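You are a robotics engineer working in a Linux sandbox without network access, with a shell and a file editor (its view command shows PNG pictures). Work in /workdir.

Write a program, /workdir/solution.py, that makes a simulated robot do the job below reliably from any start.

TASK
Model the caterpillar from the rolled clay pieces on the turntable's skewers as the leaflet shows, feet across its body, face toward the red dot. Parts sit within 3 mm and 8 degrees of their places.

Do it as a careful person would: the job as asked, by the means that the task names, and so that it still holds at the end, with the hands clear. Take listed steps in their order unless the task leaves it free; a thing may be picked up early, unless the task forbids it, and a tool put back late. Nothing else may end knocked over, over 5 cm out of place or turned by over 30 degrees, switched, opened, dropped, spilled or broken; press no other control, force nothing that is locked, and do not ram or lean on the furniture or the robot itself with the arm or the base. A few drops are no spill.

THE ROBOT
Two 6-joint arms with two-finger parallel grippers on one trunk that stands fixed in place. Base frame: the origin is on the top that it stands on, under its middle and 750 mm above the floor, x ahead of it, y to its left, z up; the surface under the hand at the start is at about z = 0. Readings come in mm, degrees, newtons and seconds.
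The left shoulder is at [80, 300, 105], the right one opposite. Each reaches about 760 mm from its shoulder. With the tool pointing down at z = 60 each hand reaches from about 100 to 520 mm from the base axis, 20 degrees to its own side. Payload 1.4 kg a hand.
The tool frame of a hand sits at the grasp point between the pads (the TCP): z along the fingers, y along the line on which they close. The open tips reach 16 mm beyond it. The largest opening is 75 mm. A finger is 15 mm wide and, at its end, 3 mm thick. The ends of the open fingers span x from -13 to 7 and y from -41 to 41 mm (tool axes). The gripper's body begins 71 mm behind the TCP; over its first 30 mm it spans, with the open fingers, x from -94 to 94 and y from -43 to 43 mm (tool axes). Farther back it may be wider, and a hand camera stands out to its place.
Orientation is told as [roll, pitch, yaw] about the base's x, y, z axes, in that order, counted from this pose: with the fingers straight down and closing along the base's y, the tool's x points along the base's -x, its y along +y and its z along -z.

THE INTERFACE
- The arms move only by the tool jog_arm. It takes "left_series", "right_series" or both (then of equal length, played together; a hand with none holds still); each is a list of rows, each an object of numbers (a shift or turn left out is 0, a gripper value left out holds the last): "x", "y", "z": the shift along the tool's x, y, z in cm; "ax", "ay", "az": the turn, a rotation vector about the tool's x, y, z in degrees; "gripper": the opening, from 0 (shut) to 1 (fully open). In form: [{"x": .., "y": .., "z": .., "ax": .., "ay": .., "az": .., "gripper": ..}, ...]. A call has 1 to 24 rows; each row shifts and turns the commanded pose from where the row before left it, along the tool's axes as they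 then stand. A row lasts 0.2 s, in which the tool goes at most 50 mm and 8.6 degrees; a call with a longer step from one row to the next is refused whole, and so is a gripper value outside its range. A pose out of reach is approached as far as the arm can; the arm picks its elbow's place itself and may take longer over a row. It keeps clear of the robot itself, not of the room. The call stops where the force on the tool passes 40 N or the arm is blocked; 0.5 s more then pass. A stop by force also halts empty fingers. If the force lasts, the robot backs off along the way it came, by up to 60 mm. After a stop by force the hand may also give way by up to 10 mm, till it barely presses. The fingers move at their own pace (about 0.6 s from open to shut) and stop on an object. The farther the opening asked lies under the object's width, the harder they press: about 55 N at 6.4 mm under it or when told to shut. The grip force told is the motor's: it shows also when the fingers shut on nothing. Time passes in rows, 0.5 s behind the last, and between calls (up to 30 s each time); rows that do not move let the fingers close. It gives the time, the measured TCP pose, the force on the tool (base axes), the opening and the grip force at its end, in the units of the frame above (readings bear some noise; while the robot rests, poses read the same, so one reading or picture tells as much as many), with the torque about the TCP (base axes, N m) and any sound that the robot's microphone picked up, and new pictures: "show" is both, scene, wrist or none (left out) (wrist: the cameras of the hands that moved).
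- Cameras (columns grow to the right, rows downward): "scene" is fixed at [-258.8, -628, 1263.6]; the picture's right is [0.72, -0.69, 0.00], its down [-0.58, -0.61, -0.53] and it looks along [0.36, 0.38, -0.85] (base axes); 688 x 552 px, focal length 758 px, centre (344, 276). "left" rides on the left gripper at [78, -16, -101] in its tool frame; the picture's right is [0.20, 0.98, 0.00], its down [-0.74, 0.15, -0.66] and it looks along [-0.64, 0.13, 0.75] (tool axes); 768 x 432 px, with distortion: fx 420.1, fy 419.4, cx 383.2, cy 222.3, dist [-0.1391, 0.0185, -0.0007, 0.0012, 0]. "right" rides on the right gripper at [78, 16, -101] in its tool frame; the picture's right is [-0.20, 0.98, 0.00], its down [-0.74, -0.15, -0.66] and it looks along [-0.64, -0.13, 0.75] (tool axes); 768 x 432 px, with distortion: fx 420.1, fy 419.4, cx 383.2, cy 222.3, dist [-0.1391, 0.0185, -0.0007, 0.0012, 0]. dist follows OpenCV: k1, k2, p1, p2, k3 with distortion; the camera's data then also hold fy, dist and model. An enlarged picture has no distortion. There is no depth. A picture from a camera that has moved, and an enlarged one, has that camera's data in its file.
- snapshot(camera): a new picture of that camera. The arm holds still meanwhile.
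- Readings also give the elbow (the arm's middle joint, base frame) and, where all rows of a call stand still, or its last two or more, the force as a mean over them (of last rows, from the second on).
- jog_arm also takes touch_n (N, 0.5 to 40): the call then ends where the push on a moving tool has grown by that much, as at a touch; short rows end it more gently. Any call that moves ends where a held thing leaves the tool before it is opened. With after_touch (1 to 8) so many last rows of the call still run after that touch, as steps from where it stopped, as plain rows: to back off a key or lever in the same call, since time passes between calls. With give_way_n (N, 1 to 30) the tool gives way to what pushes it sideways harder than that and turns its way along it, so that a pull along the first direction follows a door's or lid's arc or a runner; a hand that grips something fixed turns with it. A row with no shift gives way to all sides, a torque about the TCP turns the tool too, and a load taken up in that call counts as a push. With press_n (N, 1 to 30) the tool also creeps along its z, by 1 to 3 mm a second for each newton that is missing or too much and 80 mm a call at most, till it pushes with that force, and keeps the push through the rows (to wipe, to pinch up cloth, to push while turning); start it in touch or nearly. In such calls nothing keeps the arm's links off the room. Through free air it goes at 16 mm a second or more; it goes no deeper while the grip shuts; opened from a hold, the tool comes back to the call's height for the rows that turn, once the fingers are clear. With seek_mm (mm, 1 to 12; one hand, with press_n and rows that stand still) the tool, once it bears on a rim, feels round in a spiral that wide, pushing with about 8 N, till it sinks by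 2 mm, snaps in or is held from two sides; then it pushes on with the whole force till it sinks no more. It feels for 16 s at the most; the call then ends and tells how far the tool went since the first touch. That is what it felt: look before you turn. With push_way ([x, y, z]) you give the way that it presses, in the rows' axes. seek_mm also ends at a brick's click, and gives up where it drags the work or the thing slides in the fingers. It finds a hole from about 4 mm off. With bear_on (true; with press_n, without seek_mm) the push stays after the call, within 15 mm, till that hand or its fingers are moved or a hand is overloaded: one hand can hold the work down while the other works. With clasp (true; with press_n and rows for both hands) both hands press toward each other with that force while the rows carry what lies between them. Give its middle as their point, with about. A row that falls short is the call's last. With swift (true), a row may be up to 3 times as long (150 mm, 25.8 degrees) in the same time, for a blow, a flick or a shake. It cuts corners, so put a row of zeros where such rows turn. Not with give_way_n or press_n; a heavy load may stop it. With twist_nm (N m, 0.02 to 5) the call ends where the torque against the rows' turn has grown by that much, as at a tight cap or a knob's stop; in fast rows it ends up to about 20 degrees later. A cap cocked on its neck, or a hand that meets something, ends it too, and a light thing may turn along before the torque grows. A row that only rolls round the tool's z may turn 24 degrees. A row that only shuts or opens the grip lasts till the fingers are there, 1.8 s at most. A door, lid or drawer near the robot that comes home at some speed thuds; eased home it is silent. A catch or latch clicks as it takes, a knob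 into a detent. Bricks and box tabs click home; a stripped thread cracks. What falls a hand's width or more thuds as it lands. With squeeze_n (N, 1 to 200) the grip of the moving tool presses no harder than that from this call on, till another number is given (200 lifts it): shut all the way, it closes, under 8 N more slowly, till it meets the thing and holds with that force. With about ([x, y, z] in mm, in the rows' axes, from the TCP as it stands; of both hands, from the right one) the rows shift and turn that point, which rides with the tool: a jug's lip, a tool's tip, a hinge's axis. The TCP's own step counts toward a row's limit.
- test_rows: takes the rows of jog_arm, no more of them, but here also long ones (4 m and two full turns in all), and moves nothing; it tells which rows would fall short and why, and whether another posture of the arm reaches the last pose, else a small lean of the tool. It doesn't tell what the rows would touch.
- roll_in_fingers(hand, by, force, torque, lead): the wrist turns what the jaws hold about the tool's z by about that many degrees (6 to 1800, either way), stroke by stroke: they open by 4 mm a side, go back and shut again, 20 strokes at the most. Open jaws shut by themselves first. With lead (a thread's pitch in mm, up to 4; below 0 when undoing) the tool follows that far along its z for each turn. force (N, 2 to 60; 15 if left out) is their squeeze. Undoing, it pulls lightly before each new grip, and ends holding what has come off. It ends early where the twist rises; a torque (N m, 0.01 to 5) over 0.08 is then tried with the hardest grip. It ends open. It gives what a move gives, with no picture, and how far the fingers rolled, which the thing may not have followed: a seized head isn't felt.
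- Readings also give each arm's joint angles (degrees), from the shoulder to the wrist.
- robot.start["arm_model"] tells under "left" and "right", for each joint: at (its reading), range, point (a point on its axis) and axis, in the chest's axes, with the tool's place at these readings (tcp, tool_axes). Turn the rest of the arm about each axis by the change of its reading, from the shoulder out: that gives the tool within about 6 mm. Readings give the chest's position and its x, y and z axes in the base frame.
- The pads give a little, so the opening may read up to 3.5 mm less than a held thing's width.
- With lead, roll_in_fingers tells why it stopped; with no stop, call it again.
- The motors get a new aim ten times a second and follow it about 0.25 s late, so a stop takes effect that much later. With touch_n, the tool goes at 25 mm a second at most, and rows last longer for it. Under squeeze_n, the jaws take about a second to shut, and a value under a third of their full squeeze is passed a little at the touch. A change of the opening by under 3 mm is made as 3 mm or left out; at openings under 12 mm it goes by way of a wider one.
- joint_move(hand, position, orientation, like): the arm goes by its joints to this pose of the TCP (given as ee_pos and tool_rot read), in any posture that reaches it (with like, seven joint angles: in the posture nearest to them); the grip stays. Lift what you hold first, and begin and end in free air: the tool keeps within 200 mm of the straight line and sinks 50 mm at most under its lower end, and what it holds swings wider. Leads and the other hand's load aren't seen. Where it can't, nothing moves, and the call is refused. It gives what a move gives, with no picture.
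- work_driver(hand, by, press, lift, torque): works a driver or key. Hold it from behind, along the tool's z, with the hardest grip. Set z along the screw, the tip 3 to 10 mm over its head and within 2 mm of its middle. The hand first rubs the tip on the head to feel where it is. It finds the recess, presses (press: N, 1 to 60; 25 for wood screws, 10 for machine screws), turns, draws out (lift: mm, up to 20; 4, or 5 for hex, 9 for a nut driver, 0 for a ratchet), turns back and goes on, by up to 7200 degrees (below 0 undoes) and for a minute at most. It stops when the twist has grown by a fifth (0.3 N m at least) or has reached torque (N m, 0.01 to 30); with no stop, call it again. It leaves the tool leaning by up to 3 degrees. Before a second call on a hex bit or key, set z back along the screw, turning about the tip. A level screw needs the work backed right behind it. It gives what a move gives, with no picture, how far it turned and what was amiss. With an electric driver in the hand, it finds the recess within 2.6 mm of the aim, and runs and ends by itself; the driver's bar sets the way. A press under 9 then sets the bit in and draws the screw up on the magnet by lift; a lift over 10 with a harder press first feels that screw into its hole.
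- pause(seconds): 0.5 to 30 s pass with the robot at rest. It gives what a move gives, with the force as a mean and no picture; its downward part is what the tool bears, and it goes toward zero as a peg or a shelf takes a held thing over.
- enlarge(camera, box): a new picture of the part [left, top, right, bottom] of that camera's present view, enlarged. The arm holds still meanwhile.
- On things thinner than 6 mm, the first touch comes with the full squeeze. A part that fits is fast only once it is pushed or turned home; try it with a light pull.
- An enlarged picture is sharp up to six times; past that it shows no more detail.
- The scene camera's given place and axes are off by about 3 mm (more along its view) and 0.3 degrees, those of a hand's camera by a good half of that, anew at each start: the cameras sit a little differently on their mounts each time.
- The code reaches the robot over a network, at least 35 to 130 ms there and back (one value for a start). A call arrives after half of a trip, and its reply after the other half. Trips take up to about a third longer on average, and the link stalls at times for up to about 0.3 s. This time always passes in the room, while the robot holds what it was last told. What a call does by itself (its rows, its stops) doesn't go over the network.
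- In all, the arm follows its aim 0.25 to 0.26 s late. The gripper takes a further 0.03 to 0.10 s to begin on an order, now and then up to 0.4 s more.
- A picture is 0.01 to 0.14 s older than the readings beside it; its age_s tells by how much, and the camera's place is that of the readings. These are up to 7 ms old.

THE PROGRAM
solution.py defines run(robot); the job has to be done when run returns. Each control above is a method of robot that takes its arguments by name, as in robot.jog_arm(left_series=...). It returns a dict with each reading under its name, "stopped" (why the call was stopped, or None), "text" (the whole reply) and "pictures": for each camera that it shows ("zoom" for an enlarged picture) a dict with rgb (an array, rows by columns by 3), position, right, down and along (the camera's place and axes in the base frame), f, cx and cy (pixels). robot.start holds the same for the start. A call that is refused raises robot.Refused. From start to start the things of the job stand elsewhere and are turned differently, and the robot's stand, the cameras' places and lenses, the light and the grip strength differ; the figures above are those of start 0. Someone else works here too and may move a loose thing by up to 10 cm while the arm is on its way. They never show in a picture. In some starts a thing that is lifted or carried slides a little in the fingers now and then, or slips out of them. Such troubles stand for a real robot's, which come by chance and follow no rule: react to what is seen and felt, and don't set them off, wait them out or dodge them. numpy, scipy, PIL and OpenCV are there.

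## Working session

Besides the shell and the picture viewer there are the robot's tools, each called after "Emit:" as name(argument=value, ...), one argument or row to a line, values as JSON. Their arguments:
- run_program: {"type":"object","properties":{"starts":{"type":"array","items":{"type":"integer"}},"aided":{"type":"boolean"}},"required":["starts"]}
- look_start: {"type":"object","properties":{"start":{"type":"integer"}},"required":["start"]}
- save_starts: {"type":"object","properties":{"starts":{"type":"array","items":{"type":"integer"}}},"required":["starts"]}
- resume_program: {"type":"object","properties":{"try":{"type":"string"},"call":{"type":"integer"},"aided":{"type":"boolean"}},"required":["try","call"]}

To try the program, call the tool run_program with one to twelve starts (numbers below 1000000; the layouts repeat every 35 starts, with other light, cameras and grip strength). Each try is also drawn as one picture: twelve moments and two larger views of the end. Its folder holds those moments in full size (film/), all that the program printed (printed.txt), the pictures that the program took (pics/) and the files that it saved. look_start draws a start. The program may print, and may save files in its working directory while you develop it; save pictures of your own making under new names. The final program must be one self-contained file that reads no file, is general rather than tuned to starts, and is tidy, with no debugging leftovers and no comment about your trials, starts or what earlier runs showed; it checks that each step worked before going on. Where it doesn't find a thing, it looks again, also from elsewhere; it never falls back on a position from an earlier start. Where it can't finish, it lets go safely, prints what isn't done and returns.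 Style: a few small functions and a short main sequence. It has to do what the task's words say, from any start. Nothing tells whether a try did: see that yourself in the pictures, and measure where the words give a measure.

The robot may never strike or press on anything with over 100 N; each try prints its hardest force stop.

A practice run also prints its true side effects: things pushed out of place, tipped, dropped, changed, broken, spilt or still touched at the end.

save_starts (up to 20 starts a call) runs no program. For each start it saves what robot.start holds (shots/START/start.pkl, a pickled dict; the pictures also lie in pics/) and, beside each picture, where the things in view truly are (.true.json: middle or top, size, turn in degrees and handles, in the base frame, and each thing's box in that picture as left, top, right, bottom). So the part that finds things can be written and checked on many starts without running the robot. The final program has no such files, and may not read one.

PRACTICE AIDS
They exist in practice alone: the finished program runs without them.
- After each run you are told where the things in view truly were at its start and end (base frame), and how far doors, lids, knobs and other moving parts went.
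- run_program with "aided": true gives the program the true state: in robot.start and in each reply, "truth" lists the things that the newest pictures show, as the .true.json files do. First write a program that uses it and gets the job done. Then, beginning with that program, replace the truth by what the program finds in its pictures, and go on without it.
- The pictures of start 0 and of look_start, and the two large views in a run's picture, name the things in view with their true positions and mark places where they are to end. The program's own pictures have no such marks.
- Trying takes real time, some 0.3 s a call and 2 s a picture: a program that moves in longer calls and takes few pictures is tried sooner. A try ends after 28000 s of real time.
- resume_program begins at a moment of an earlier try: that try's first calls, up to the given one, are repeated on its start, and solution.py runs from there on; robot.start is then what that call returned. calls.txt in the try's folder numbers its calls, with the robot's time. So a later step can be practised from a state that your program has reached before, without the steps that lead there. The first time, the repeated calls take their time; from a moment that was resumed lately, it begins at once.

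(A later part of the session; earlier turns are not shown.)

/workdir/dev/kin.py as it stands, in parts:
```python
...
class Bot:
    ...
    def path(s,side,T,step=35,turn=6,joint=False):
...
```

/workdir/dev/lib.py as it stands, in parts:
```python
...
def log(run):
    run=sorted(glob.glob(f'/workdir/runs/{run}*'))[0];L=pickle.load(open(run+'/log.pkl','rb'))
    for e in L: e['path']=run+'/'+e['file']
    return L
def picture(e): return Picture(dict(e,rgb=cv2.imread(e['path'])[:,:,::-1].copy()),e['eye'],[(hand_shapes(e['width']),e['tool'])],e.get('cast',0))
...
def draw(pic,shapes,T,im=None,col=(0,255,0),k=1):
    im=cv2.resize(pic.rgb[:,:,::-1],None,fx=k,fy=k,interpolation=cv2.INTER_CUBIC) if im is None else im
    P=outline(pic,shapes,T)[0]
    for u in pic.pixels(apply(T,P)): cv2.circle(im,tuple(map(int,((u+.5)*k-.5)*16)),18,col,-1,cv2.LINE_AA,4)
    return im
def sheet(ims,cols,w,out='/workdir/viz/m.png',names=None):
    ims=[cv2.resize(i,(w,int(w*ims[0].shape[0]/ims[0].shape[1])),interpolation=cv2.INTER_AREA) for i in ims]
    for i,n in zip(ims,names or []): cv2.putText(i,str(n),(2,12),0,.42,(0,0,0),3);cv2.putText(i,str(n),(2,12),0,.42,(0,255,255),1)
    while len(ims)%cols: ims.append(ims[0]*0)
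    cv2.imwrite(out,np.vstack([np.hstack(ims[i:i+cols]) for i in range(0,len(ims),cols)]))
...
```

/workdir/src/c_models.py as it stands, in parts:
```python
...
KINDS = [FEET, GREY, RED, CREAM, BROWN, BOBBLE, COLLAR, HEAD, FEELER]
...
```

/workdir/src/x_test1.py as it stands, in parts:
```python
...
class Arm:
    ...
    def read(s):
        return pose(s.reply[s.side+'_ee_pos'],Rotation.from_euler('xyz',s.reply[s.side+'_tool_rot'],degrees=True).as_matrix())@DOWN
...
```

View /workdir/runs/014_start10/film.png

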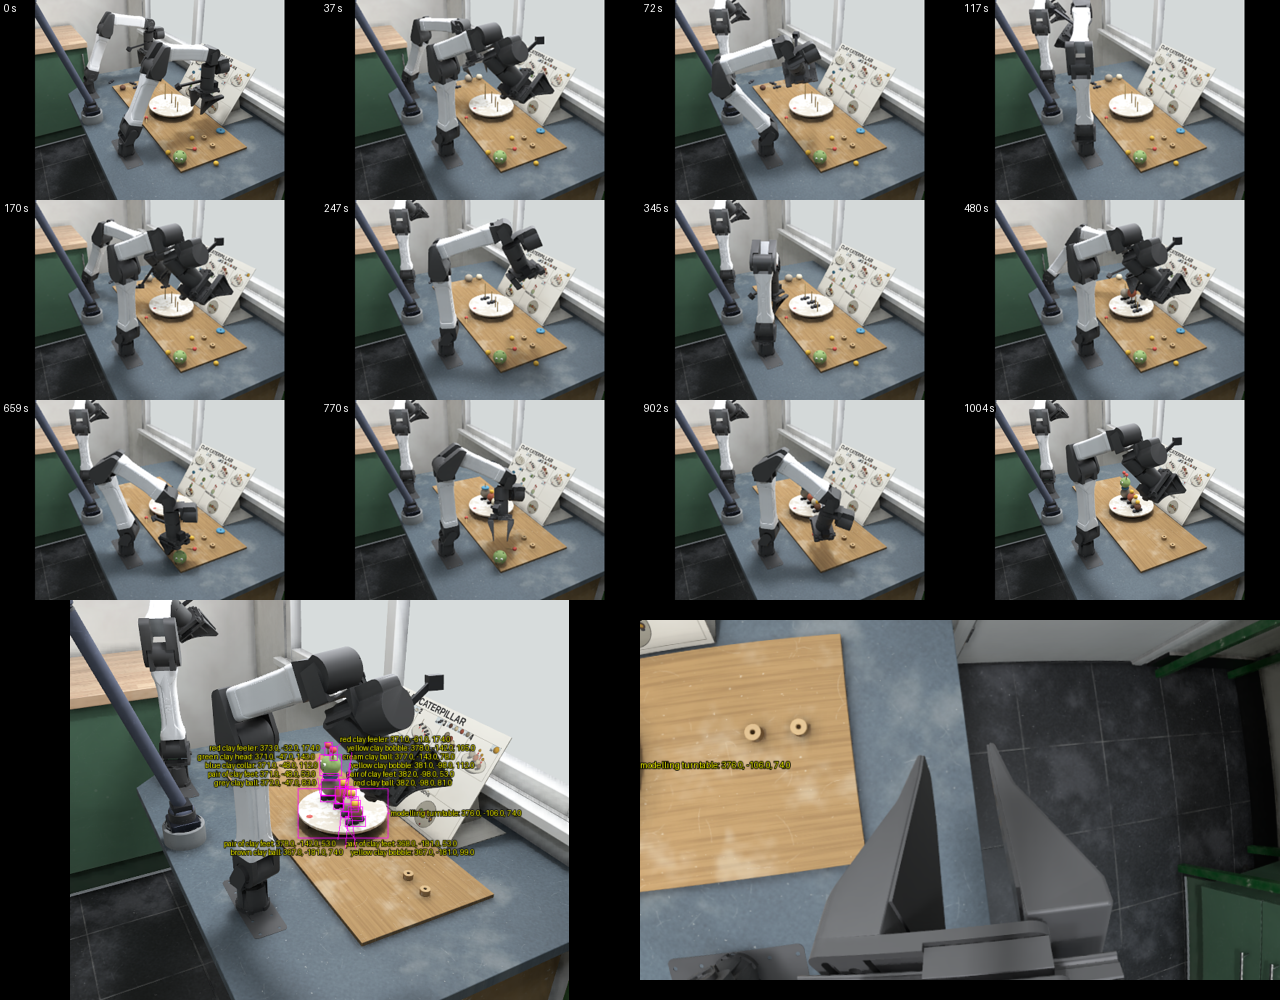

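```bash
cd /workdir; wc runs/014_start10/dev.txt; cut -c1-210 runs/014_start10/dev.txt | head -90
```

```text
  368  6592 35078 runs/014_start10/dev.txt
[25 t43 v9] calibrate left [-23.2  -4.9   1.4   0.   -0.5  -0.    0.4   0.3  -1.5   1.5  -0.9   0.    0.   -0.1   0.5   0.   -0.6   1.2   1.2  -0.1  -0.1  -0.1] [-6.7 -8.6 -2.3]
[47 t84 v18] calibrate right [-21.   -3.4   0.4   0.2  -0.5   0.7   0.1   0.1  -1.7  -1.4  -1.7   0.   -0.    0.2   0.2   0.    1.    0.4  -3.9  -0.4  -0.1  -0.1] [-5.1 -6.5 -1. ]
[73 t127 v29] survey 15 bobbl 0.75 [ 328 -528] feele 0.69 [ 216 -128] colla 0.69 [ 468 -372] feele 0.68 [ 294 -430] feet 0.66 [304 204] bobbl 0.65 [ 324 -362] feet 0.65 [302 262] cream 0.64 [474 252] bobbl 0.63
[77 t138 v31]    examine feet q0.98 m2 at [297.8 261.3  16.4] tilt 1 moved [ 1.8  1.3 -0.1] 28.2 true [318.0, 264.0, 17.0] 0 28.0
[77 t138 v31] best_grasp feet 9.2 left pitch -40 slant 0 20.0
[80 t149 v32]    approach feet q0.91 m2 at [300.8 261.5  15.4] tilt 1 moved [ 3.1  0.2 -1.1] 0.5 true [318.0, 264.0, 17.0] 0 28.0
[82 t151 v32]       straight 2 2 err [ 0.2 -1.2 -0.4] 0.2deg F [-0.4  0.1 -0.7] 30.0
[83 t153 v32]       straight 1 1 err [0.9 0.1 0.2] 0.2deg F [0.3 1.3 0.3] 30.0
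[86 t156 v33]    measure_load feet q0.90 m0 at [299.3 261.6  58.2] tilt 1 moved [0.  0.7 0.3] 0.5 true [316.0, 264.0, 59.0] 1 28.0
[86 t156 v33] best_seating pitch -40 slant -0 2.0
[86 t156 v33] best_seating pitch -40 slant -0 2.0
[88 t161 v34]    measure_load feet q0.87 m0 at [357.9 -46.2 179.9] tilt 1 moved [-0.1 -0.  -0. ] 0.4 true [371.0, -45.0, 180.0] 0 90.0
[89 t161 v35] sight_turntable [ 0.1  2.2  0.8  0.1 -0.2  0. ]
[90 t163 v35]       straight 1.5 1 err [ 0.4  0.4 -1. ] 0.4deg F [-0.1  2.8 -1.3] 19.1
[91 t163 v36]    measure_load feet q0.86 m0 at [359.6 -48.6 152.1] tilt 0 moved [-0.1  0.   0. ] 0.2 true [373.0, -47.0, 152.0] 1 90.0
[96 t168 v36]       straight 0.7 5 err [ 0.  -0.2  0.4] 0.2deg F [0.8 0.4 0.4] 19.1
[97 t169 v36]       straight 1.5 1 err [-0.8 -0.   1.3] 0.2deg F [-0.5  0.3 -0.1] 19.1
[98 t169 v37]    measure_load feet q0.84 m0 at [358.7 -49.2 138.3] tilt 0 moved [ 0.1 -0.  -0. ] 0.7 true [372.0, -48.0, 138.0] 0 90.0
[99 t170 v37]       straight 2 1 err [ 0.2  0.8 -0. ] 0.1deg F [ 0.5 -1.4  0.6] 19.1
[100 t172 v37]       straight 2 1 err [-1.  -0.   1.4] 0.2deg F [ 0.  -1.   0.4] 19.1
[101 t173 v37]       straight 2 1 err [0.4 1.  1.7] 0.1deg F [ 1.2 -0.8  0.5] 19.1
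[102 t174 v37]       straight 2 1 err [0.1 0.8 1.3] 0.1deg F [ 0.1 -1.7  0.4] 19.1
[103 t176 v37]       straight 2 1 err [-0.3  0.4  0.5] 0.5deg F [-0.4  0.7 -0.3] 19.1
[107 t182 v38] sight_turntable [-0.9  1.5 -0.5 -0.  -0.2  0.4]
[108 t182 v39]    inspect feet q0.82 m1 at [358.9 -47.9  51.2] tilt 0 moved [ 0.6  0.2 -0.7] 0.4 true [371.0, -48.0, 53.0] 0 90.0
[108 t182 v39] inspect feet [-0.2  0.6 -0.7  0.1  0.1 -0.4]
[108 t182 v39] build feet DONE cpu 27
[111 t187 v41]    examine feet q0.97 m2 at [299.7 204.5  15.8] tilt 1 moved [-0.3 -1.5 -0.7] 86.6 true [320.0, 205.0, 17.0] 0 93.0
[111 t187 v41] best_grasp feet 11.4 right pitch -40 slant -0 54.0
[116 t205 v42]    approach feet q0.96 m2 at [303.8 206.1  19.6] tilt 0 moved [4.1 1.6 3.1] 0.4 true [320.0, 205.0, 17.0] 0 93.0
[119 t208 v42]       straight 2 3 err [-0.5  0.5 -1. ] 0.2deg F [-0.3  0.3  0.1] 63.4
[125 t213 v42]       straight 1 6 err [-0.3 -0.3 -1.4] 0.2deg F [0.6 0.1 0. ] 63.4
[128 t217 v43]    measure_load feet q1.00 m0 at [300.5 206.   59.6] tilt 1 moved [-0.6  0.4  0.4] 0.9 true [318.0, 205.0, 56.0] 1 92.0
[128 t217 v43] best_seating pitch -38 slant 0 2.0
[128 t217 v43] best_seating pitch -38 slant 0 2.0
[130 t222 v44]    measure_load feet q0.99 m0 at [367.4 -99.5 159.6] tilt 1 moved [ 0.   0.1 -0. ] 0.4 true [381.0, -100.0, 159.0] 1 90.0
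[131 t222 v45] sight_turntable [-1.6  0.4  1.1  0.   0.2  0. ]
[132 t223 v45]       straight 1.5 1 err [ 0.1 -0.8 -0.8] 0.3deg F [-0.1 -0.2 -0.5] 52.5
[133 t223 v46]    measure_load feet q0.99 m0 at [368.1 -98.2 127.8] tilt 0 moved [-0.  0.  0.] 0.3 true [382.0, -98.0, 127.0] 0 90.0
[134 t224 v46]       straight 0.7 1 err [ 0.6  0.  -0.3] 0.5deg F [0.8 0.5 0. ] 52.5
[136 t226 v46]       straight 1.5 2 err [-0.6  0.8 -0.5] 0.3deg F [1.  0.2 0.8] 52.5
[137 t226 v47]    measure_load feet q1.00 m0 at [367.5 -96.6 112.1] tilt 1 moved [-0. -0.  0.] 0.4 true [382.0, -98.0, 111.0] 0 90.0
[138 t228 v47]       straight 2 1 err [0.1 0.6 1.5] 0.3deg F [-0.2  0.2  0.3] 52.5
[140 t230 v47]       straight 2 2 err [-0.1 -0.4  1.4] 0.3deg F [1.1 0.2 0.3] 52.5
[141 t231 v47]       straight 2 1 err [-0.1  0.4 -0. ] 0.1deg F [ 0.7  0.3 -0.6] 52.5
[142 t232 v47]       straight 2 1 err [0.5 0.  1. ] 0.2deg F [-0.9 -0.7  0.1] 52.5
[146 t239 v48] sight_turntable [-0.2  1.1  0.5 -0.  -0.1  0.3]
[147 t239 v49]    inspect feet q0.84 m1 at [370.1 -97.   54. ] tilt 1 moved [1.4 1.6 1. ] 0.7 true [382.0, -98.0, 53.0] 0 89.0
[147 t239 v49] inspect feet [-1.6  1.4  1.   0.3  0.6 -0.6]
[147 t239 v49] build feet DONE cpu 37
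[152 t253 v51]    examine feet q0.82 m2 at [195.9 360.5   8.2] tilt 1 moved [-0.1  0.5  1.7] 48.8 true [215.0, 366.0, 7.0] 0 -49.0
[152 t253 v51] best_grasp feet 25.3 left pitch 0 slant 0 54.0
[156 t263 v52]    approach feet q0.76 m1 at [196.3 363.8   5.7] tilt 1 moved [ 0.4  3.3 -0.8] 0.7 true [215.0, 366.0, 7.0] 0 -49.0
[157 t264 v52]       straight 2 1 err [ 0.7 -1.1 -0.4] 0.5deg F [-0.2 -0.2  0.9] 64.0
[161 t268 v52]       straight 1 4 err [ 0.4  0.7 -0.5] 0.1deg F [ 0.6 -0.7 -0.8] 64.0
[164 t271 v53]    measure_load feet q0.93 m1 at [197.  365.6  49.1] tilt 1 moved [ 0.4  0.2 -0.4] 0.5 true [216.0, 367.0, 50.0] 0 -49.0
[164 t271 v53] best_seating none
[164 t271 v53] best_rest [228.3  54.3  31. ] pitch 0 slant -0 tilt 0
[167 t280 v53]       straight 1 2 err [ 0.6  0.6 -0.5] 0.3deg F [-0.2  0.1  0.8] 52.5
[172 t286 v55]    examine feet q0.92 m2 at [226.7  54.   16. ] tilt 1 moved [ 0.7  2.  -0.5] 45.9 true [243.0, 54.0, 17.0] 0 45.0
[172 t286 v55] best_grasp feet 3.7 right pitch -10 slant -0 20.0
[176 t301 v56]    approach feet q0.95 m1 at [228.7  50.9  17.3] tilt 0 moved [ 2.  -3.1  0.8] 0.2 true [243.0, 54.0, 17.0] 0 45.0
[180 t305 v56]       straight 2 4 err [-0.9 -0.3 -1.4] 0.2deg F [-0.3 -0.6 -0.9] 28.4
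[182 t307 v56]       straight 1 2 err [-0.6 -0.4 -0. ] 0.4deg F [-0.4  0.7  0.2] 28.4
[185 t310 v57]    measure_load feet q0.75 m1 at [228.8  48.8  56.3] tilt 1 moved [ 1.2 -0.4  0.1] 0.4 true [243.0, 53.0, 55.0] 0 45.0
[185 t310 v57] best_seating pitch -10 slant 0 2.0
[185 t310 v57] best_seating pitch -10 slant 0 2.0
[187 t314 v58]    measure_load feet q0.83 m1 at [ 364.9 -143.3  150.5] tilt 1 moved [ 0.1 -0.  -0.1] 0.2 true [377.0, -141.0, 151.0] 0 90.0
[188 t314 v59] sight_turntable [ 0.5  1.7 -0.   0.1 -0.  -0. ]
[190 t317 v59]       straight 1.5 2 err [-0.6 -0.1  0.6] 0.3deg F [-1.3 -0.3 -0.3] 19.1
[191 t317 v60]    measure_load feet q0.84 m1 at [ 365.2 -144.4  121.7] tilt 0 moved [ 0.  0. -0.] 0.2 true [378.0, -143.0, 122.0] 0 90.0
[197 t322 v60]       straight 0.7 6 err [-0.   0.1 -0.8] 0.1deg F [-0.9  0.7 -0.1] 19.1
[198 t323 v60]       straight 1.5 1 err [-0.7 -0.3 -0.1] 0.3deg F [-0.9  0.7 -0.7] 19.1
[199 t323 v61]    measure_load feet q0.84 m1 at [ 364.9 -144.6  105. ] tilt 0 moved [-0.1  0.   0.1] 0.2 true [377.0, -143.0, 106.0] 0 90.0
[200 t325 v61]       straight 2 1 err [-0.4 -0.3  1.7] 0.3deg F [0.3 0.4 0.1] 19.1
[201 t326 v61]       straight 2 1 err [ 0.8 -0.3  1.8] 0.1deg F [ 0.7 -0.1  0.1] 19.1
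[202 t327 v61]       straight 2 1 err [0.4 0.6 0.7] 0.2deg F [-0.2  0.3  0.4] 19.1
[203 t328 v61]       straight 2 1 err [ 0.7 -0.1 -0.6] 0.4deg F [-0.4 -1.   0. ] 19.1
[207 t334 v62] sight_turntable [ 0.7  0.6 -0.3 -0.2  0.1 -0.1]
[208 t334 v63]    inspect feet q0.85 m1 at [ 365.7 -144.    51.6] tilt 0 moved [ 1.2  0.5 -0.5] 0.3 true [378.0, -142.0, 53.0] 0 90.0
[208 t334 v63] inspect feet [-0.5  1.2 -0.5  0.2 -0.  -0.2]
[208 t334 v63] build feet DONE cpu 55
[211 t338 v65]    examine feet q0.85 m1 at [148.  -60.2   8.5] tilt 0 moved [-0.  -0.2  2. ] 29.3 true [164.0, -57.0, 7.0] 0 29.0
[211 t338 v65] best_grasp feet 2.0 right pitch -0 slant 0 54.0
[214 t344 v66]    approach feet q0.69 m1 at [149.9 -59.4   7. ] tilt 0 moved [2.  0.8 0.5] 0.2 true [164.0, -57.0, 7.0] 0 29.0
[217 t347 v66]       straight 2 3 err [-0.1 -0.9 -1. ] 0.4deg F [ 1.  -0.4 -0.6] 64.0
[222 t351 v66]       straight 1 5 err [ 0.2  0.3 -0.5] 0.2deg F [-0.1 -0.1  0.5] 64.0
[225 t354 v67]    measure_load feet q0.88 m1 at [150.2 -58.6  48.5] tilt 0 moved [ 0.4  0.9 -0.6] 0.6 true [164.0, -56.0, 49.0] 0 29.0
[225 t354 v67] best_seating pitch 1 slant -0 2.0
[225 t354 v67] best_seating pitch 1 slant -0 2.0
```

```bash
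cd /workdir; grep -v "straight " runs/014_start10/dev.txt | cut -c1-170 | sed -n '/grey ball q/,$p' | grep -v "measure_load.*\(ball\|bobble\)\|sight_turn" | tail -n +1 | head -130
```

```text
[250 t388 v75]    examine grey ball q1.00 m1 at [400.  252.   32.3] tilt 0 moved [-0.  -0.  -0.8] 0.5 true [418.0, 253.0, 34.0] 0 -169.0
[250 t388 v75] best_grasp grey ball 1.4 left pitch 10 slant 15 50.0
[254 t398 v76]    approach grey ball q1.00 m1 at [400.8 252.2  32.2] tilt 0 moved [ 0.9  0.2 -0.9] 0.3 true [418.0, 253.0, 34.0] 0 -169.0
[262 t406 v77] best_seating pitch 10 slant 14 2.0
[262 t406 v77] best_seating pitch 10 slant 14 2.0
[290 t436 v83]    inspect grey ball q0.91 m1 at [357.  -48.3  81.6] tilt 1 moved [ 1.   0.1 -0.4] 0.8 true [372.0, -47.0, 83.0] 0 98.0
[290 t436 v83] inspect grey ball [-0.1  1.  -0.4  0.8 -0.2 -0.2]
[290 t436 v83] build grey ball DONE cpu 73
[294 t447 v85]    examine red ball q1.00 m1 at [635.1 149.5  21.4] tilt 57 moved [-0.9  1.5  0.3] 56.6 true [650.0, 149.0, 23.0] 58 168.0
[294 t447 v85] best_grasp red ball 12.8 left pitch -39 slant 25 46.0
[298 t457 v86]    approach red ball q1.00 m1 at [635.9 147.3  22.6] tilt 58 moved [ 0.8 -2.2 -0.4] 2.4 true [650.0, 149.0, 23.0] 58 168.0
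[305 t465 v87] best_seating pitch -22 slant -31 9.0
[305 t465 v87] best_seating pitch -22 slant -31 9.0
[326 t488 v93]    inspect red ball q0.91 m1 at [369.2 -99.8  79.3] tilt 1 moved [ 1.1 -0.2 -1.1] 1.7 true [382.0, -98.0, 81.0] 0 -158.0
[326 t488 v93] inspect red ball [ 0.2  1.1 -1.1  1.4 -0.2 -1. ]
[326 t488 v93] build red ball DONE cpu 80
[329 t494 v95]    examine cream ball q1.00 m1 at [470.6 252.4  26.7] tilt 1 moved [ 0.6  2.4 -0.5] 0.5 true [488.0, 251.0, 29.0] 0 60.0
[329 t494 v95] best_grasp cream ball 9.7 left pitch -38 slant 15 40.0
[332 t502 v96]    approach cream ball q0.92 m0 at [472.4 250.3  27.4] tilt 4 moved [ 1.7 -2.1  0.2] 3.6 true [488.0, 251.0, 29.0] 0 60.0
[343 t513 v97] best_seating pitch -31 slant 17 2.0
[343 t513 v97] best_seating pitch -31 slant 17 2.0
[374 t545 v103]    inspect cream ball q0.93 m1 at [ 363.4 -144.1   77. ] tilt 1 moved [-0.5 -0.3  0.2] 1.0 true [377.0, -143.0, 78.0] 0 8.0
[374 t545 v103] inspect cream ball [ 0.3 -0.5  0.2  0.9 -0.5 -0.1]
[374 t545 v103] build cream ball DONE cpu 88
[377 t549 v105]    examine brown ball q0.99 m1 at [219.6 221.1  25.4] tilt 1 moved [ 1.6 -0.9  1. ] 3.6 true [237.0, 220.0, 25.0] 0 24.0
[377 t549 v105] best_grasp brown ball 6.6 right pitch -30 slant -0 34.0
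[383 t572 v106]    approach brown ball q0.96 m1 at [220.4 221.1  27.8] tilt 3 moved [ 0.8 -0.1  3.4] 3.3 true [237.0, 220.0, 25.0] 0 24.0
[393 t583 v107] best_seating pitch -25 slant 0 2.0
[393 t583 v107] best_seating pitch -25 slant 0 2.0
[411 t602 v113]    inspect brown ball q0.88 m0 at [ 355.9 -181.3   73.3] tilt 1 moved [ 0.9  0.  -0.5] 1.0 true [367.0, -181.0, 74.0] 0 28.0
[411 t602 v113] inspect brown ball [-0.   0.9 -0.5 -0.3  0.6 -0.9]
[411 t602 v113] build brown ball DONE cpu 96
[414 t607 v115]    examine bobble q1.00 m0 at [ 326.3 -528.6    8.6] tilt 1 moved [-1.7  1.4  0.8] 1.7 true [340.0, -527.0, 9.0] 0 112.0
[414 t607 v115] best_grasp bobble 2.2 right pitch -20 slant 0 21.0
[417 t614 v116]    approach bobble q1.00 m0 at [ 328.8 -530.6    8.3] tilt 0 moved [ 2.5 -2.1  0.5] 0.1 true [340.0, -527.0, 9.0] 0 112.0
[422 t620 v117] best_seating pitch -19 slant -0 2.0
[422 t620 v117] best_seating pitch -19 slant -0 2.0
[443 t642 v123]    inspect bobble q1.00 m0 at [368.5 -98.2 110.5] tilt 0 moved [-0.1  0.3 -0.6] 0.8 true [381.0, -98.0, 112.0] 0 -122.0
[443 t642 v123] inspect bobble [-0.3 -0.1 -0.6 -0.1 -0.4  0.8]
[443 t642 v123] build bobble DONE cpu 103
[446 t647 v125]    examine bobble q1.00 m0 at [ 185.9 -400.8   17.8] tilt 2 moved [-0.1  1.2 -0. ] 1.8 true [200.0, -398.0, 19.0] 0 1.0
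[446 t647 v125] best_grasp bobble 1.6 right pitch -10 slant 0 21.0
[449 t655 v126]    approach bobble q1.00 m0 at [ 187.7 -401.6   17.4] tilt 0 moved [ 1.9 -0.8 -0.4] 0.4 true [200.0, -398.0, 19.0] 0 1.0
[454 t660 v127] best_seating pitch -11 slant 1 2.0
[454 t660 v127] best_seating pitch -11 slant 1 2.0
[472 t678 v133]    inspect bobble q1.00 m0 at [ 365.9 -144.1  104.2] tilt 1 moved [ 1.3  0.5 -0. ] 0.9 true [378.0, -142.0, 105.0] 0 89.0
[472 t678 v133] inspect bobble [-0.4  1.3 -0.  -0.5  0.6  0.8]
[472 t678 v133] build bobble DONE cpu 111
[475 t683 v135]    examine bobble q1.00 m0 at [ 322.8 -362.4   17.2] tilt 1 moved [ 0.8 -0.4 -0.6] 1.4 true [337.0, -361.0, 19.0] 0 -46.0
[475 t683 v135] best_grasp bobble 1.3 right pitch -10 slant -0 21.0
[478 t688 v136]    approach bobble q1.00 m0 at [ 325.2 -362.5   17.4] tilt 0 moved [ 2.4 -0.1 -0.4] 0.4 true [337.0, -361.0, 19.0] 0 -46.0
[486 t696 v137] best_seating pitch -10 slant 0 2.0
[486 t696 v137] best_seating pitch -10 slant 0 2.0
[509 t717 v143]    inspect bobble q1.00 m0 at [ 355.  -181.7   97. ] tilt 1 moved [ 0.3  0.1 -1.7] 0.6 true [367.0, -181.0, 99.0] 0 41.0
[509 t717 v143] inspect bobble [-0.1  0.3 -1.7 -0.5 -0.1  0.3]
[509 t717 v143] build bobble DONE cpu 118
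[512 t724 v145]    examine collar q1.00 m2 at [ 470.5 -370.9   15. ] tilt 0 moved [ 0.5 -2.9 -0.5] 0.2 true [483.0, -370.0, 16.0] 0 -30.0
[512 t724 v145] best_grasp collar 3.8 right pitch -20 slant 0 40.0
[515 t730 v146]    approach collar q0.99 m2 at [ 471.2 -371.6   15.3] tilt 0 moved [ 0.7 -0.7 -0.2] 0.5 true [483.0, -370.0, 16.0] 0 -30.0
[528 t742 v147]    measure_load collar q0.86 m2 at [ 472.1 -370.2   53.2] tilt 1 moved [0.6 0.3 0.3] 2.2 true [483.0, -369.0, 53.0] 1 -30.0
[528 t742 v147] best_seating pitch -20 slant 0 2.0
[528 t742 v147] best_seating pitch -20 slant 0 2.0
[530 t748 v148]    measure_load collar q0.94 m2 at [359.  -51.1 184. ] tilt 1 moved [ 0.1  0.  -0. ] 2.2 true [372.0, -51.0, 184.0] 1 69.0
[534 t751 v150]    measure_load collar q0.94 m2 at [358.1 -49.1 152.4] tilt 0 moved [-0. -0.  0.] 2.3 true [371.0, -48.0, 152.0] 0 69.0
[542 t757 v151]    measure_load collar q0.95 m2 at [358.4 -47.9 137. ] tilt 0 moved [ 0.   0.1 -0. ] 1.8 true [372.0, -47.0, 137.0] 1 69.0
[549 t764 v153]    inspect collar q0.89 m2 at [358.9 -49.5 112.4] tilt 0 moved [ 0.1 -0.1 -0.7] 0.1 true [372.0, -48.0, 112.0] 0 69.0
[549 t764 v153] inspect collar [ 0.1  0.1 -0.7  0.1  0.1 -0.1]
[549 t764 v153] build collar DONE cpu 128
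[552 t770 v155]    examine head q0.89 m2 at [ 204.7 -461.8   34.3] tilt 0 moved [0.7 0.2 0.3] 39.1 true [218.0, -459.0, 35.0] 0 -40.0
[552 t770 v155] best_grasp head 1.2 right pitch -0 slant 15 52.0
[555 t777 v156]    approach head q0.91 m4 at [ 207.2 -459.8   34.1] tilt 0 moved [2.5 2.  0.1] 0.3 true [218.0, -459.0, 35.0] 0 -40.0
[563 t786 v157]    measure_load head q0.95 m2 at [ 206.9 -457.8   73.9] tilt 1 moved [ 0.1  0.7 -0.2] 1.4 true [218.0, -457.0, 75.0] 1 -39.0
[563 t786 v157] best_seating pitch 0 slant 17 2.0
[563 t786 v157] best_seating pitch 0 slant 17 2.0
[565 t791 v158]    measure_load head q0.93 m2 at [355.7 -53.1 200.2] tilt 1 moved [ 0. -0. -0.] 0.0 true [370.0, -51.0, 202.0] 1 -91.0
[569 t794 v160]    measure_load head q0.93 m2 at [357.8 -49.8 170.3] tilt 0 moved [ 0. -0. -0.] 0.0 true [371.0, -47.0, 172.0] 1 -91.0
[573 t797 v161]    measure_load head q0.87 m2 at [356.6 -48.8 154.4] tilt 1 moved [-0.  0.  0.] 0.9 true [371.0, -47.0, 156.0] 1 -91.0
[580 t803 v163]    inspect head q0.96 m4 at [359.2 -49.3 141.7] tilt 0 moved [ 0.9  0.4 -0.9] 1.0 true [371.0, -47.0, 143.0] 0 -91.0
[580 t803 v163] inspect head [-0.4  0.9 -0.9 -0.5 -0.  -0.9]
[580 t803 v163] build head DONE cpu 137
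[583 t808 v165]    examine feeler q0.99 m0 at [ 213.8 -127.1   18. ] tilt 79 moved [-0.2  0.9 -0.4] 78.8 true [223.0, -139.0, 16.0] 81 -24.0
[583 t808 v165] best_grasp feeler 2.7 left pitch -9 slant -0 17.0
[588 t826 v166]    approach feeler q1.00 m0 at [ 214.4 -127.3   19.3] tilt 81 moved [ 0.5 -0.2  0.1] 1.8 true [223.0, -139.0, 16.0] 81 -24.0
[600 t837 v167]    measure_load feeler q0.89 m0 at [ 215.4 -126.1   63.7] tilt 81 moved [0.3 0.1 0.4] 0.8 true [223.0, -138.0, 61.0] 81 -24.0
[600 t837 v167] best_seating pitch 72 slant 0 2.0
[600 t837 v167] best_seating pitch 72 slant 0 2.0
[602 t844 v168]    measure_load feeler q1.00 m0 at [355.8 -38.  238.9] tilt 1 moved [ 0.2  0.  -0.2] 0.2 true [369.0, -38.0, 224.0] 0 -75.0
[604 t844 v170]    sight_seat head q0.97 m1 at [357.6 -47.  141.1] tilt 1 moved [-0.   0.  -0.5] 0.4 true [371.0, -47.0, 143.0] 0 -91.0
[608 t848 v171]    measure_load feeler q1.00 m0 at [358.  -34.  210.5] tilt 1 moved [-0.  -0.1  0.1] 0.4 true [372.0, -34.0, 196.0] 1 -75.0
[615 t853 v172]    measure_load feeler q1.00 m0 at [357.6 -34.4 194. ] tilt 3 moved [-0.1  0.   0.1] 2.8 true [372.0, -35.0, 180.0] 1 -74.0
[621 t859 v174]    sight_seat head q0.86 m3 at [356.4 -48.5 140.3] tilt 0 moved [ 0.2 -0.3 -0.5] 1.2 true [371.0, -47.0, 143.0] 0 -91.0
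[622 t859 v175]    inspect feeler q1.00 m0 at [357.3 -33.9 188.1] tilt 3 moved [ 0.5  2.1 -0.5] 3.5 true [372.0, -34.0, 174.0] 3 -75.0
[622 t859 v175] inspect feeler [-2.1  0.5 -0.5  1.5 -3.1 -0. ]
[622 t859 v175] build feeler DONE cpu 147
[627 t874 v177]    examine feeler q0.94 m0 at [ 295.3 -427.3   19.5] tilt 79 moved [-0.7 -1.3  1.1] 78.9 true [297.0, -416.0, 16.0] 81 -135.0
[627 t874 v177] best_grasp feeler 31.1 right pitch 9 slant 0 17.0
[630 t882 v178]    approach feeler q1.00 m0 at [ 294.1 -427.2   18.9] tilt 75 moved [-1.2  0.  -0.2] 3.7 true [297.0, -416.0, 16.0] 81 -135.0
[636 t888 v179]    measure_load feeler q0.98 m0 at [ 293.2 -426.9   60.8] tilt 70 moved [ 0.6  0.6 -2.2] 6.3 true [296.0, -416.0, 57.0] 81 -135.0
[636 t888 v179] best_seating none
[636 t888 v179] best_rest [ 266.4 -308.7   28.7] pitch 20 slant -0 tilt 80
[644 t902 v181]    examine feeler q0.93 m0 at [ 268.1 -303.5   19.4] tilt 71 moved [ 0.1 -1.5  1. ] 71.1 true [286.0, -288.0, 16.0] 81 164.0
[644 t902 v181] best_grasp feeler 3.5 right pitch -1 slant 0 17.0
[648 t911 v182]    approach feeler q0.97 m0 at [ 268.6 -303.2   18.9] tilt 80 moved [ 0.5  0.3 -0.6] 9.1 true [286.0, -288.0, 16.0] 81 164.0
[654 t918 v183]    measure_load feeler q1.00 m0 at [ 267.7 -303.4   59.6] tilt 80 moved [-0.7 -0.2 -0.8] 1.5 true [285.0, -288.0, 57.0] 81 163.0
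[654 t918 v183] best_seating none
[654 t918 v183] best_rest [ 248.6 -345.7   31.2] pitch 0 slant 0 tilt 79
[665 t932 v185]    examine feeler q0.99 m0 at [ 252.9 -346.9   19.3] tilt 79 moved [-1.1 -0.9  0.9] 79.1 true [266.0, -330.0, 16.0] 81 177.0
[665 t932 v185] best_grasp feeler 3.3 right pitch -9 slant 0 17.0
[668 t937 v186]    approach feeler q1.00 m0 at [ 253.5 -345.5   18.4] tilt 81 moved [ 0.6  1.4 -0.6] 3.7 true [266.0, -330.0, 16.0] 81 177.0
[673 t943 v187]    measure_load feeler q0.98 m0 at [ 251.2 -343.6   60.1] tilt 80 moved [-0.9  1.4 -0.4] 1.4 true [264.0, -329.0, 58.0] 81 177.0
[673 t943 v187] best_seating none
[673 t943 v187] best_rest [ 258.2 -408.    30.9] pitch -10 slant -0 tilt 81
[681 t956 v189]    examine feeler q0.94 m0 at [ 258.  -406.4   16.9] tilt 59 moved [-0.8  0.6 -2.3] 58.5 true [279.0, -393.0, 16.0] 81 142.0
[681 t956 v189] best_grasp feeler 5.4 right pitch 1 slant 0 17.0
[684 t960 v190]    approach feeler q0.97 m0 at [ 259.4 -406.9   17.7] tilt 80 moved [ 1.4 -0.5  0.8] 21.7 true [279.0, -393.0, 16.0] 81 142.0
[684 t960 v190] best_grasp feeler 3.6 right pitch -10 slant 0 17.0
[687 t963 v191]    approach feeler q0.98 m0 at [ 259.5 -406.6   18.4] tilt 81 moved [0.1 0.3 0. ] 0.6 true [279.0, -393.0, 16.0] 81 142.0
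[697 t973 v192]    measure_load feeler q1.00 m0 at [ 259.1 -404.9   59.8] tilt 80 moved [-0.5  0.8 -0.3] 1.1 true [279.0, -392.0, 58.0] 81 142.0
[697 t973 v192] best_seating pitch 70 slant 1 2.0
[697 t973 v192] best_seating pitch 70 slant 1 2.0
[700 t982 v193]    measure_load feeler q0.98 m0 at [357.7 -64.9 240.7] tilt 1 moved [-0.  -0.1  0.2] 0.3 true [373.0, -65.0, 226.0] 2 -34.0
[702 t982 v195]    sight_seat head q0.80 m1 at [356.2 -47.4 142.6] tilt 1 moved [-0.4 -0.2 -0.2] 0.7 true [371.0, -47.0, 143.0] 0 -91.0
[709 t988 v196]    measure_load feeler q1.00 m0 at [355.  -61.3 208.7] tilt 0 moved [-0.   0.1 -0. ] 0.2 true [370.0, -61.0, 194.0] 1 -33.0
[714 t992 v197]    measure_load feeler q0.97 m0 at [356.2 -60.1 195.4] tilt 1 moved [ 0.1 -0.1  0.1] 0.5 true [371.0, -60.0, 181.0] 1 -33.0
[720 t999 v199]    sight_seat head q0.82 m4 at [358.  -47.7 141.2] tilt 0 moved [ 0.4  0.4 -1. ] 1.9 true [371.0, -47.0, 143.0] 0 -92.0
[721 t999 v200]    inspect feeler q0.98 m0 at [357.1 -61.3 188.9] tilt 2 moved [-0.6 -1.1 -0.6] 2.4 true [371.0, -61.0, 174.0] 1 -33.0
[721 t999 v200] inspect feeler [ 1.1 -0.6 -0.6  1.8  1.5  0.3]
[721 t999 v200] build feeler DONE cpu 176
```

```bash
cd /workdir; grep -v "straight " runs/014_start7/dev.txt | cut -c1-170 | grep -n "STOP\|TROUBLE\|SOUND\|examine\|DONE\|best_rest\|recover" | head -60
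```

```text
4:[77 t143 v31]    examine feet q0.99 m2 at [301.7 291.5  16.4] tilt 0 moved [ 1.7  1.5 -0.1] 41.6 true [319.0, 293.0, 17.0] 0 -43.0
17:[112 t188 v39] build feet DONE cpu 33
18:[115 t193 v41]    examine feet q0.96 m2 at [404.8 301.   16.3] tilt 0 moved [ 2.8  1.  -0.2] 56.5 true [421.0, 298.0, 17.0] 0 122.0
31:[153 t239 v49] build feet DONE cpu 42
32:[156 t245 v51]    examine feet q0.92 m2 at [237.  331.9  16.6] tilt 1 moved [-1.  -2.1  0.1] 32.4 true [255.0, 335.0, 17.0] 0 31.0
45:[189 t286 v59] build feet DONE cpu 52
46:[192 t290 v61]    examine feet q0.84 m2 at [185.1 133.7  16.5] tilt 1 moved [-2.9 -0.3  0. ] 5.4 true [199.0, 135.0, 17.0] 0 -7.0
59:[231 t341 v69] build feet DONE cpu 62
60:[234 t348 v71]    examine grey ball q1.00 m1 at [221.9 244.2  35. ] tilt 1 moved [-0.1 -1.8  1.9] 0.6 true [237.0, 245.0, 34.0] 0 -65.0
73:[270 t401 v79] build grey ball DONE cpu 74
74:[273 t405 v81]    examine red ball q1.00 m1 at [279.2 161.1  30.5] tilt 1 moved [ 1.2  1.1 -0.6] 0.7 true [294.0, 161.0, 32.0] 0 175.0
80:[291 t439 v83] STOP stopped in row 5 (right hand): the held thing left the tool; the commanded pose is now the measured one
81:[291 t439 v83] thread_on TROUBLE Stopped the right arm stopped: stopped in row 5 (right hand): the held thing left the tool; the commanded pose is now the measured one
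82:[297 t449 v85] best_rest [226.3 103.6  41.5] pitch -0 slant -15 tilt 1
86:[313 t478 v89]    examine red ball q0.03 m0 at [224.5 107.9  32.7] tilt 46 moved [-4.3  4.6 -0.4] 45.9 true [355.0, 197.0, 32.0] 130 91.0
87:[317 t488 v91]    examine red ball q0.07 m0 at [232.6  98.1  52.8] tilt 67 moved [ 3.8 -5.3 19.7] 67.2 true [355.0, 197.0, 32.0] 130 91.0
88:[320 t493 v93]    examine red ball q0.09 m0 at [235.1  99.6  41. ] tilt 119 moved [ 6.3 -3.8  7.9] 118.9 true [355.0, 197.0, 32.0] 130 91.0
89:[323 t499 v95]    examine red ball q0.05 m0 at [226.3 102.1  33.7] tilt 36 moved [-2.5 -1.3  0.6] 36.1 true [355.0, 197.0, 32.0] 130 91.0
90:[328 t516 v97]    examine red ball q0.04 m0 at [230.5 102.7  31.1] tilt 41 moved [ 1.7 -0.6 -2. ] 40.5 true [355.0, 197.0, 32.0] 130 91.0
91:[331 t523 v99]    examine red ball q0.18 m0 at [228.3 106.   38.3] tilt 49 moved [-0.5  2.6  5.3] 48.5 true [355.0, 197.0, 32.0] 130 91.0
92:[331 t523 v99] examine TROUBLE Trouble the red ball cannot be made out
93:[331 t523 v99] fetch TROUBLE Trouble the red ball cannot be made out
97:[340 t536 v104]    examine red ball q0.97 m2 at [339.6 198.   31.2] tilt 129 moved [-0.4  0.   0.1] 128.8 true [355.0, 197.0, 32.0] 130 91.0
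102:[351 t552 v106] best_rest [236.4  98.5  35.9] pitch 40 slant 0 tilt 42
103:[360 t569 v108]    examine red ball q1.00 m1 at [232.7  94.9  32. ] tilt 33 moved [0.7 0.9 0.9] 32.9 true [247.0, 96.0, 33.0] 34 131.0
116:[397 t617 v116] build red ball DONE cpu 119
117:[402 t633 v118]    examine cream ball q0.07 m0 at [585.8 229.1  20.2] tilt 59 moved [-0.2 -0.9  3. ] 58.9 true [632.0, 206.0, 20.0] 108 51.0
118:[405 t636 v120]    examine cream ball q0.88 m0 at [619.4 211.5  19.2] tilt 40 moved [-0.6 -0.5  2. ] 39.7 true [632.0, 206.0, 20.0] 106 52.0
119:[408 t641 v122]    examine cream ball q0.88 m0 at [619.2 211.8  21.3] tilt 36 moved [-0.8  5.8  4.1] 36.2 true [632.0, 206.0, 20.0] 106 52.0
120:[411 t646 v124]    examine cream ball q1.00 m0 at [620.1 209.6  21.2] tilt 38 moved [-5.9  5.6  4. ] 38.1 true [632.0, 206.0, 20.0] 106 52.0
121:[414 t650 v126]    examine cream ball q0.86 m0 at [620.5 211.4  20.3] tilt 87 moved [-5.5  7.4  3.1] 87.5 true [632.0, 206.0, 20.0] 106 52.0
122:[417 t654 v128]    examine cream ball q0.80 m0 at [619.5 212.3  19.6] tilt 58 moved [-0.5  0.3  2.4] 58.3 true [632.0, 206.0, 20.0] 106 52.0
123:[417 t654 v128] examine TROUBLE Trouble the cream ball cannot be made out
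124:[417 t654 v128] fetch TROUBLE Trouble the cream ball cannot be made out
128:[428 t674 v134]    examine cream ball q0.15 m0 at [404.8 -20.1  56.4] tilt 111 moved [ 6.8  1.9 -6.8] 111.0 true [632.0, 206.0, 20.0] 106 52.0
129:[433 t690 v136]    examine cream ball q0.25 m0 at [336.7 -60.2  58.2] tilt 65 moved [ 6.7  3.8 -5. ] 65.0 true [632.0, 206.0, 20.0] 106 52.0
130:[436 t695 v138]    examine cream ball q0.14 m0 at [336.1 -69.2  61.6] tilt 62 moved [-1.9 -7.2 -1.6] 62.2 true [632.0, 206.0, 20.0] 106 52.0
131:[441 t714 v140]    examine cream ball q0.18 m0 at [344.1 -66.   66.1] tilt 31 moved [ 6.1 -4.   2.9] 31.0 true [632.0, 206.0, 20.0] 106 52.0
132:[444 t719 v142]    examine cream ball q0.34 m0 at [ 375.7 -112.2   66.7] tilt 140 moved [-4.3  1.8  3.5] 139.8 true [632.0, 206.0, 20.0] 106 52.0
133:[448 t731 v144]    examine cream ball q0.37 m0 at [ 347.  -142.6   67.8] tilt 39 moved [ 7.  -0.6  4.6] 39.4 true [632.0, 206.0, 20.0] 106 52.0
134:[448 t731 v144] examine TROUBLE Trouble the cream ball cannot be made out
135:[448 t731 v144] fetch TROUBLE Trouble the cream ball cannot be made out
139:[459 t749 v150]    examine cream ball q0.17 m0 at [ 407.5 -134.3   78.5] tilt 104 moved [ 3.5 -0.3 15.3] 103.6 true [632.0, 206.0, 20.0] 106 52.0
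140:[462 t755 v152]    examine cream ball q0.34 m0 at [ 399.6 -150.1   67. ] tilt 4 moved [9.6 3.9 3.8] 5.4 true [632.0, 206.0, 20.0] 106 52.0
141:[465 t762 v154]    examine cream ball q0.21 m0 at [ 410.4 -159.    68.8] tilt 102 moved [ 2.4 -5.   5.6] 102.4 true [632.0, 206.0, 20.0] 106 52.0
142:[468 t768 v156]    examine cream ball q0.24 m0 at [ 409.1 -127.6   66.2] tilt 61 moved [-4.9  0.4  3. ] 61.1 true [632.0, 206.0, 20.0] 106 52.0
143:[471 t773 v158]    examine cream ball q0.27 m0 at [ 399.8 -125.6   51.2] tilt 24 moved [ -0.2  -5.6 -12. ] 24.0 true [632.0, 206.0, 20.0] 106 52.0
144:[474 t781 v160]    examine cream ball q0.34 m1 at [333.4 -48.1  60.5] tilt 10 moved [ 3.4 -2.1 -2.7] 9.7 true [632.0, 206.0, 20.0] 106 52.0
145:[474 t781 v160] examine TROUBLE Trouble the cream ball cannot be made out
146:[474 t781 v160] fetch TROUBLE Trouble the cream ball cannot be made out
150:[486 t804 v166]    examine cream ball q0.07 m0 at [400.2 -17.1  62. ] tilt 74 moved [ 0.2  0.9 -1.2] 74.4 true [632.0, 206.0, 20.0] 106 52.0
151:[490 t816 v168]    examine cream ball q0.22 m0 at [368.4  49.3  66.4] tilt 84 moved [2.4 1.3 3.2] 84.2 true [632.0, 206.0, 20.0] 106 52.0
152:[493 t822 v170]    examine cream ball q0.23 m0 at [355.2  42.8  66.7] tilt 55 moved [-10.8  -5.2   3.5] 54.7 true [632.0, 206.0, 20.0] 106 52.0
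153:[496 t827 v172]    examine cream ball q0.06 m0 at [358.8  48.   52.7] tilt 41 moved [ -7.2   0.  -10.5] 40.6 true [632.0, 206.0, 20.0] 106 52.0
154:[499 t832 v174]    examine cream ball q0.34 m0 at [297.3 -27.8  63.5] tilt 59 moved [ 1.3 -1.8  0.3] 58.8 true [632.0, 206.0, 20.0] 106 52.0
155:[502 t839 v176]    examine cream ball q0.23 m0 at [307.5   8.7  70. ] tilt 28 moved [-4.5  4.7  6.8] 27.7 true [632.0, 206.0, 20.0] 106 52.0
156:[502 t839 v176] examine TROUBLE Trouble the cream ball cannot be made out
157:[502 t839 v176] fetch TROUBLE Trouble the cream ball cannot be made out
161:[513 t855 v182]    examine cream ball q0.14 m0 at [402.9 -16.2  67. ] tilt 115 moved [0.9 1.8 3.8] 114.5 true [632.0, 206.0, 20.0] 106 52.0
162:[517 t868 v184]    examine cream ball q0.08 m0 at [406.2 -20.4  73.7] tilt 86 moved [ 4.2 -2.4 10.5] 85.6 true [632.0, 206.0, 20.0] 106 52.0
```

```bash
cd /workdir; cat >> dev/lib.py <<'E'
KIND={k.name:k for k in KINDS}
def show(run,idx,cols=4,w=480,overlay=True):
    L=log(run);ims=[];names=[]
    for i in idx:
        f=glob.glob(os.path.dirname(L[0]['path'])+f'/v{i:03d}_*')[0];im=cv2.imread(f)
        if i<len(L) and overlay:
            for k,g,s,T,q,m in L[i].get('fits',[]): im=draw(picture(L[i]),KIND[k].shapes,T,im)
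        ims.append(im);names.append(os.path.basename(f)[:-4])
    sheet(ims,cols,w,names=names)
E
cat > dev/s.py <<'E'
exec(open('/workdir/dev/lib.py').read())
idx=[i for a in sys.argv[2:] for i in (range(int(a.split('-')[0]),int(a.split('-')[1])+1) if '-' in a else [int(a)])]
show(sys.argv[1],idx,3 if len(idx)<10 else 4,620 if len(idx)<10 else 470)
E
python3 dev/s.py 014_start10 169-174 193-199; python3 - <<'E'
exec(open('/workdir/dev/lib.py').read())
L=log('014_start10')
for i in (172,174,192,195,196,197,199): print(i,[(t['name'][:5],t['centre'],t['tilt'],t['yaw'],t['foot_top_z']) for t in L[i]['truth'] if 'feeler' in t['name'] or 'head' in t['name']])
E
```

```text
172 [('green', [371.0, -47.0, 143.0], 0, -91.0, [118.0, 168.0]), ('red c', [372.0, -34.0, 174.0], 3, -75.0, [150.0, 198.0]), ('red c', [297.0, -416.0, 16.0], 81, -135.0, [4.0, 27.0])]
174 [('green', [371.0, -47.0, 143.0], 0, -91.0, [118.0, 168.0]), ('red c', [372.0, -34.0, 174.0], 3, -75.0, [150.0, 198.0]), ('red c', [297.0, -416.0, 16.0], 81, -135.0, [4.0, 27.0])]
192 [('green', [371.0, -47.0, 143.0], 0, -91.0, [118.0, 168.0]), ('red c', [372.0, -33.0, 174.0], 3, -75.0, [150.0, 198.0]), ('red c', [373.0, -65.0, 226.0], 2, -34.0, [202.0, 249.0])]
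195 [('green', [371.0, -47.0, 143.0], 0, -91.0, [118.0, 168.0]), ('red c', [372.0, -33.0, 174.0], 3, -75.0, [150.0, 198.0]), ('red c', [370.0, -61.0, 194.0], 1, -33.0, [171.0, 217.0])]
196 [('green', [371.0, -47.0, 143.0], 0, -91.0, [118.0, 168.0]), ('red c', [372.0, -33.0, 174.0], 7, -75.0, [150.0, 198.0]), ('red c', [371.0, -60.0, 181.0], 1, -33.0, [157.0, 204.0])]
197 [('green', [371.0, -47.0, 143.0], 0, -92.0, [118.0, 168.0]), ('red c', [373.0, -32.0, 174.0], 9, -75.0, [149.0, 199.0]), ('red c', [371.0, -61.0, 174.0], 1, -33.0, [151.0, 197.0])]
199 [('green', [371.0, -47.0, 143.0], 0, -92.0, [118.0, 168.0]), ('red c', [373.0, -32.0, 174.0], 9, -75.0, [149.0, 199.0]), ('red c', [371.0, -61.0, 174.0], 1, -33.0, [151.0, 197.0])]
```

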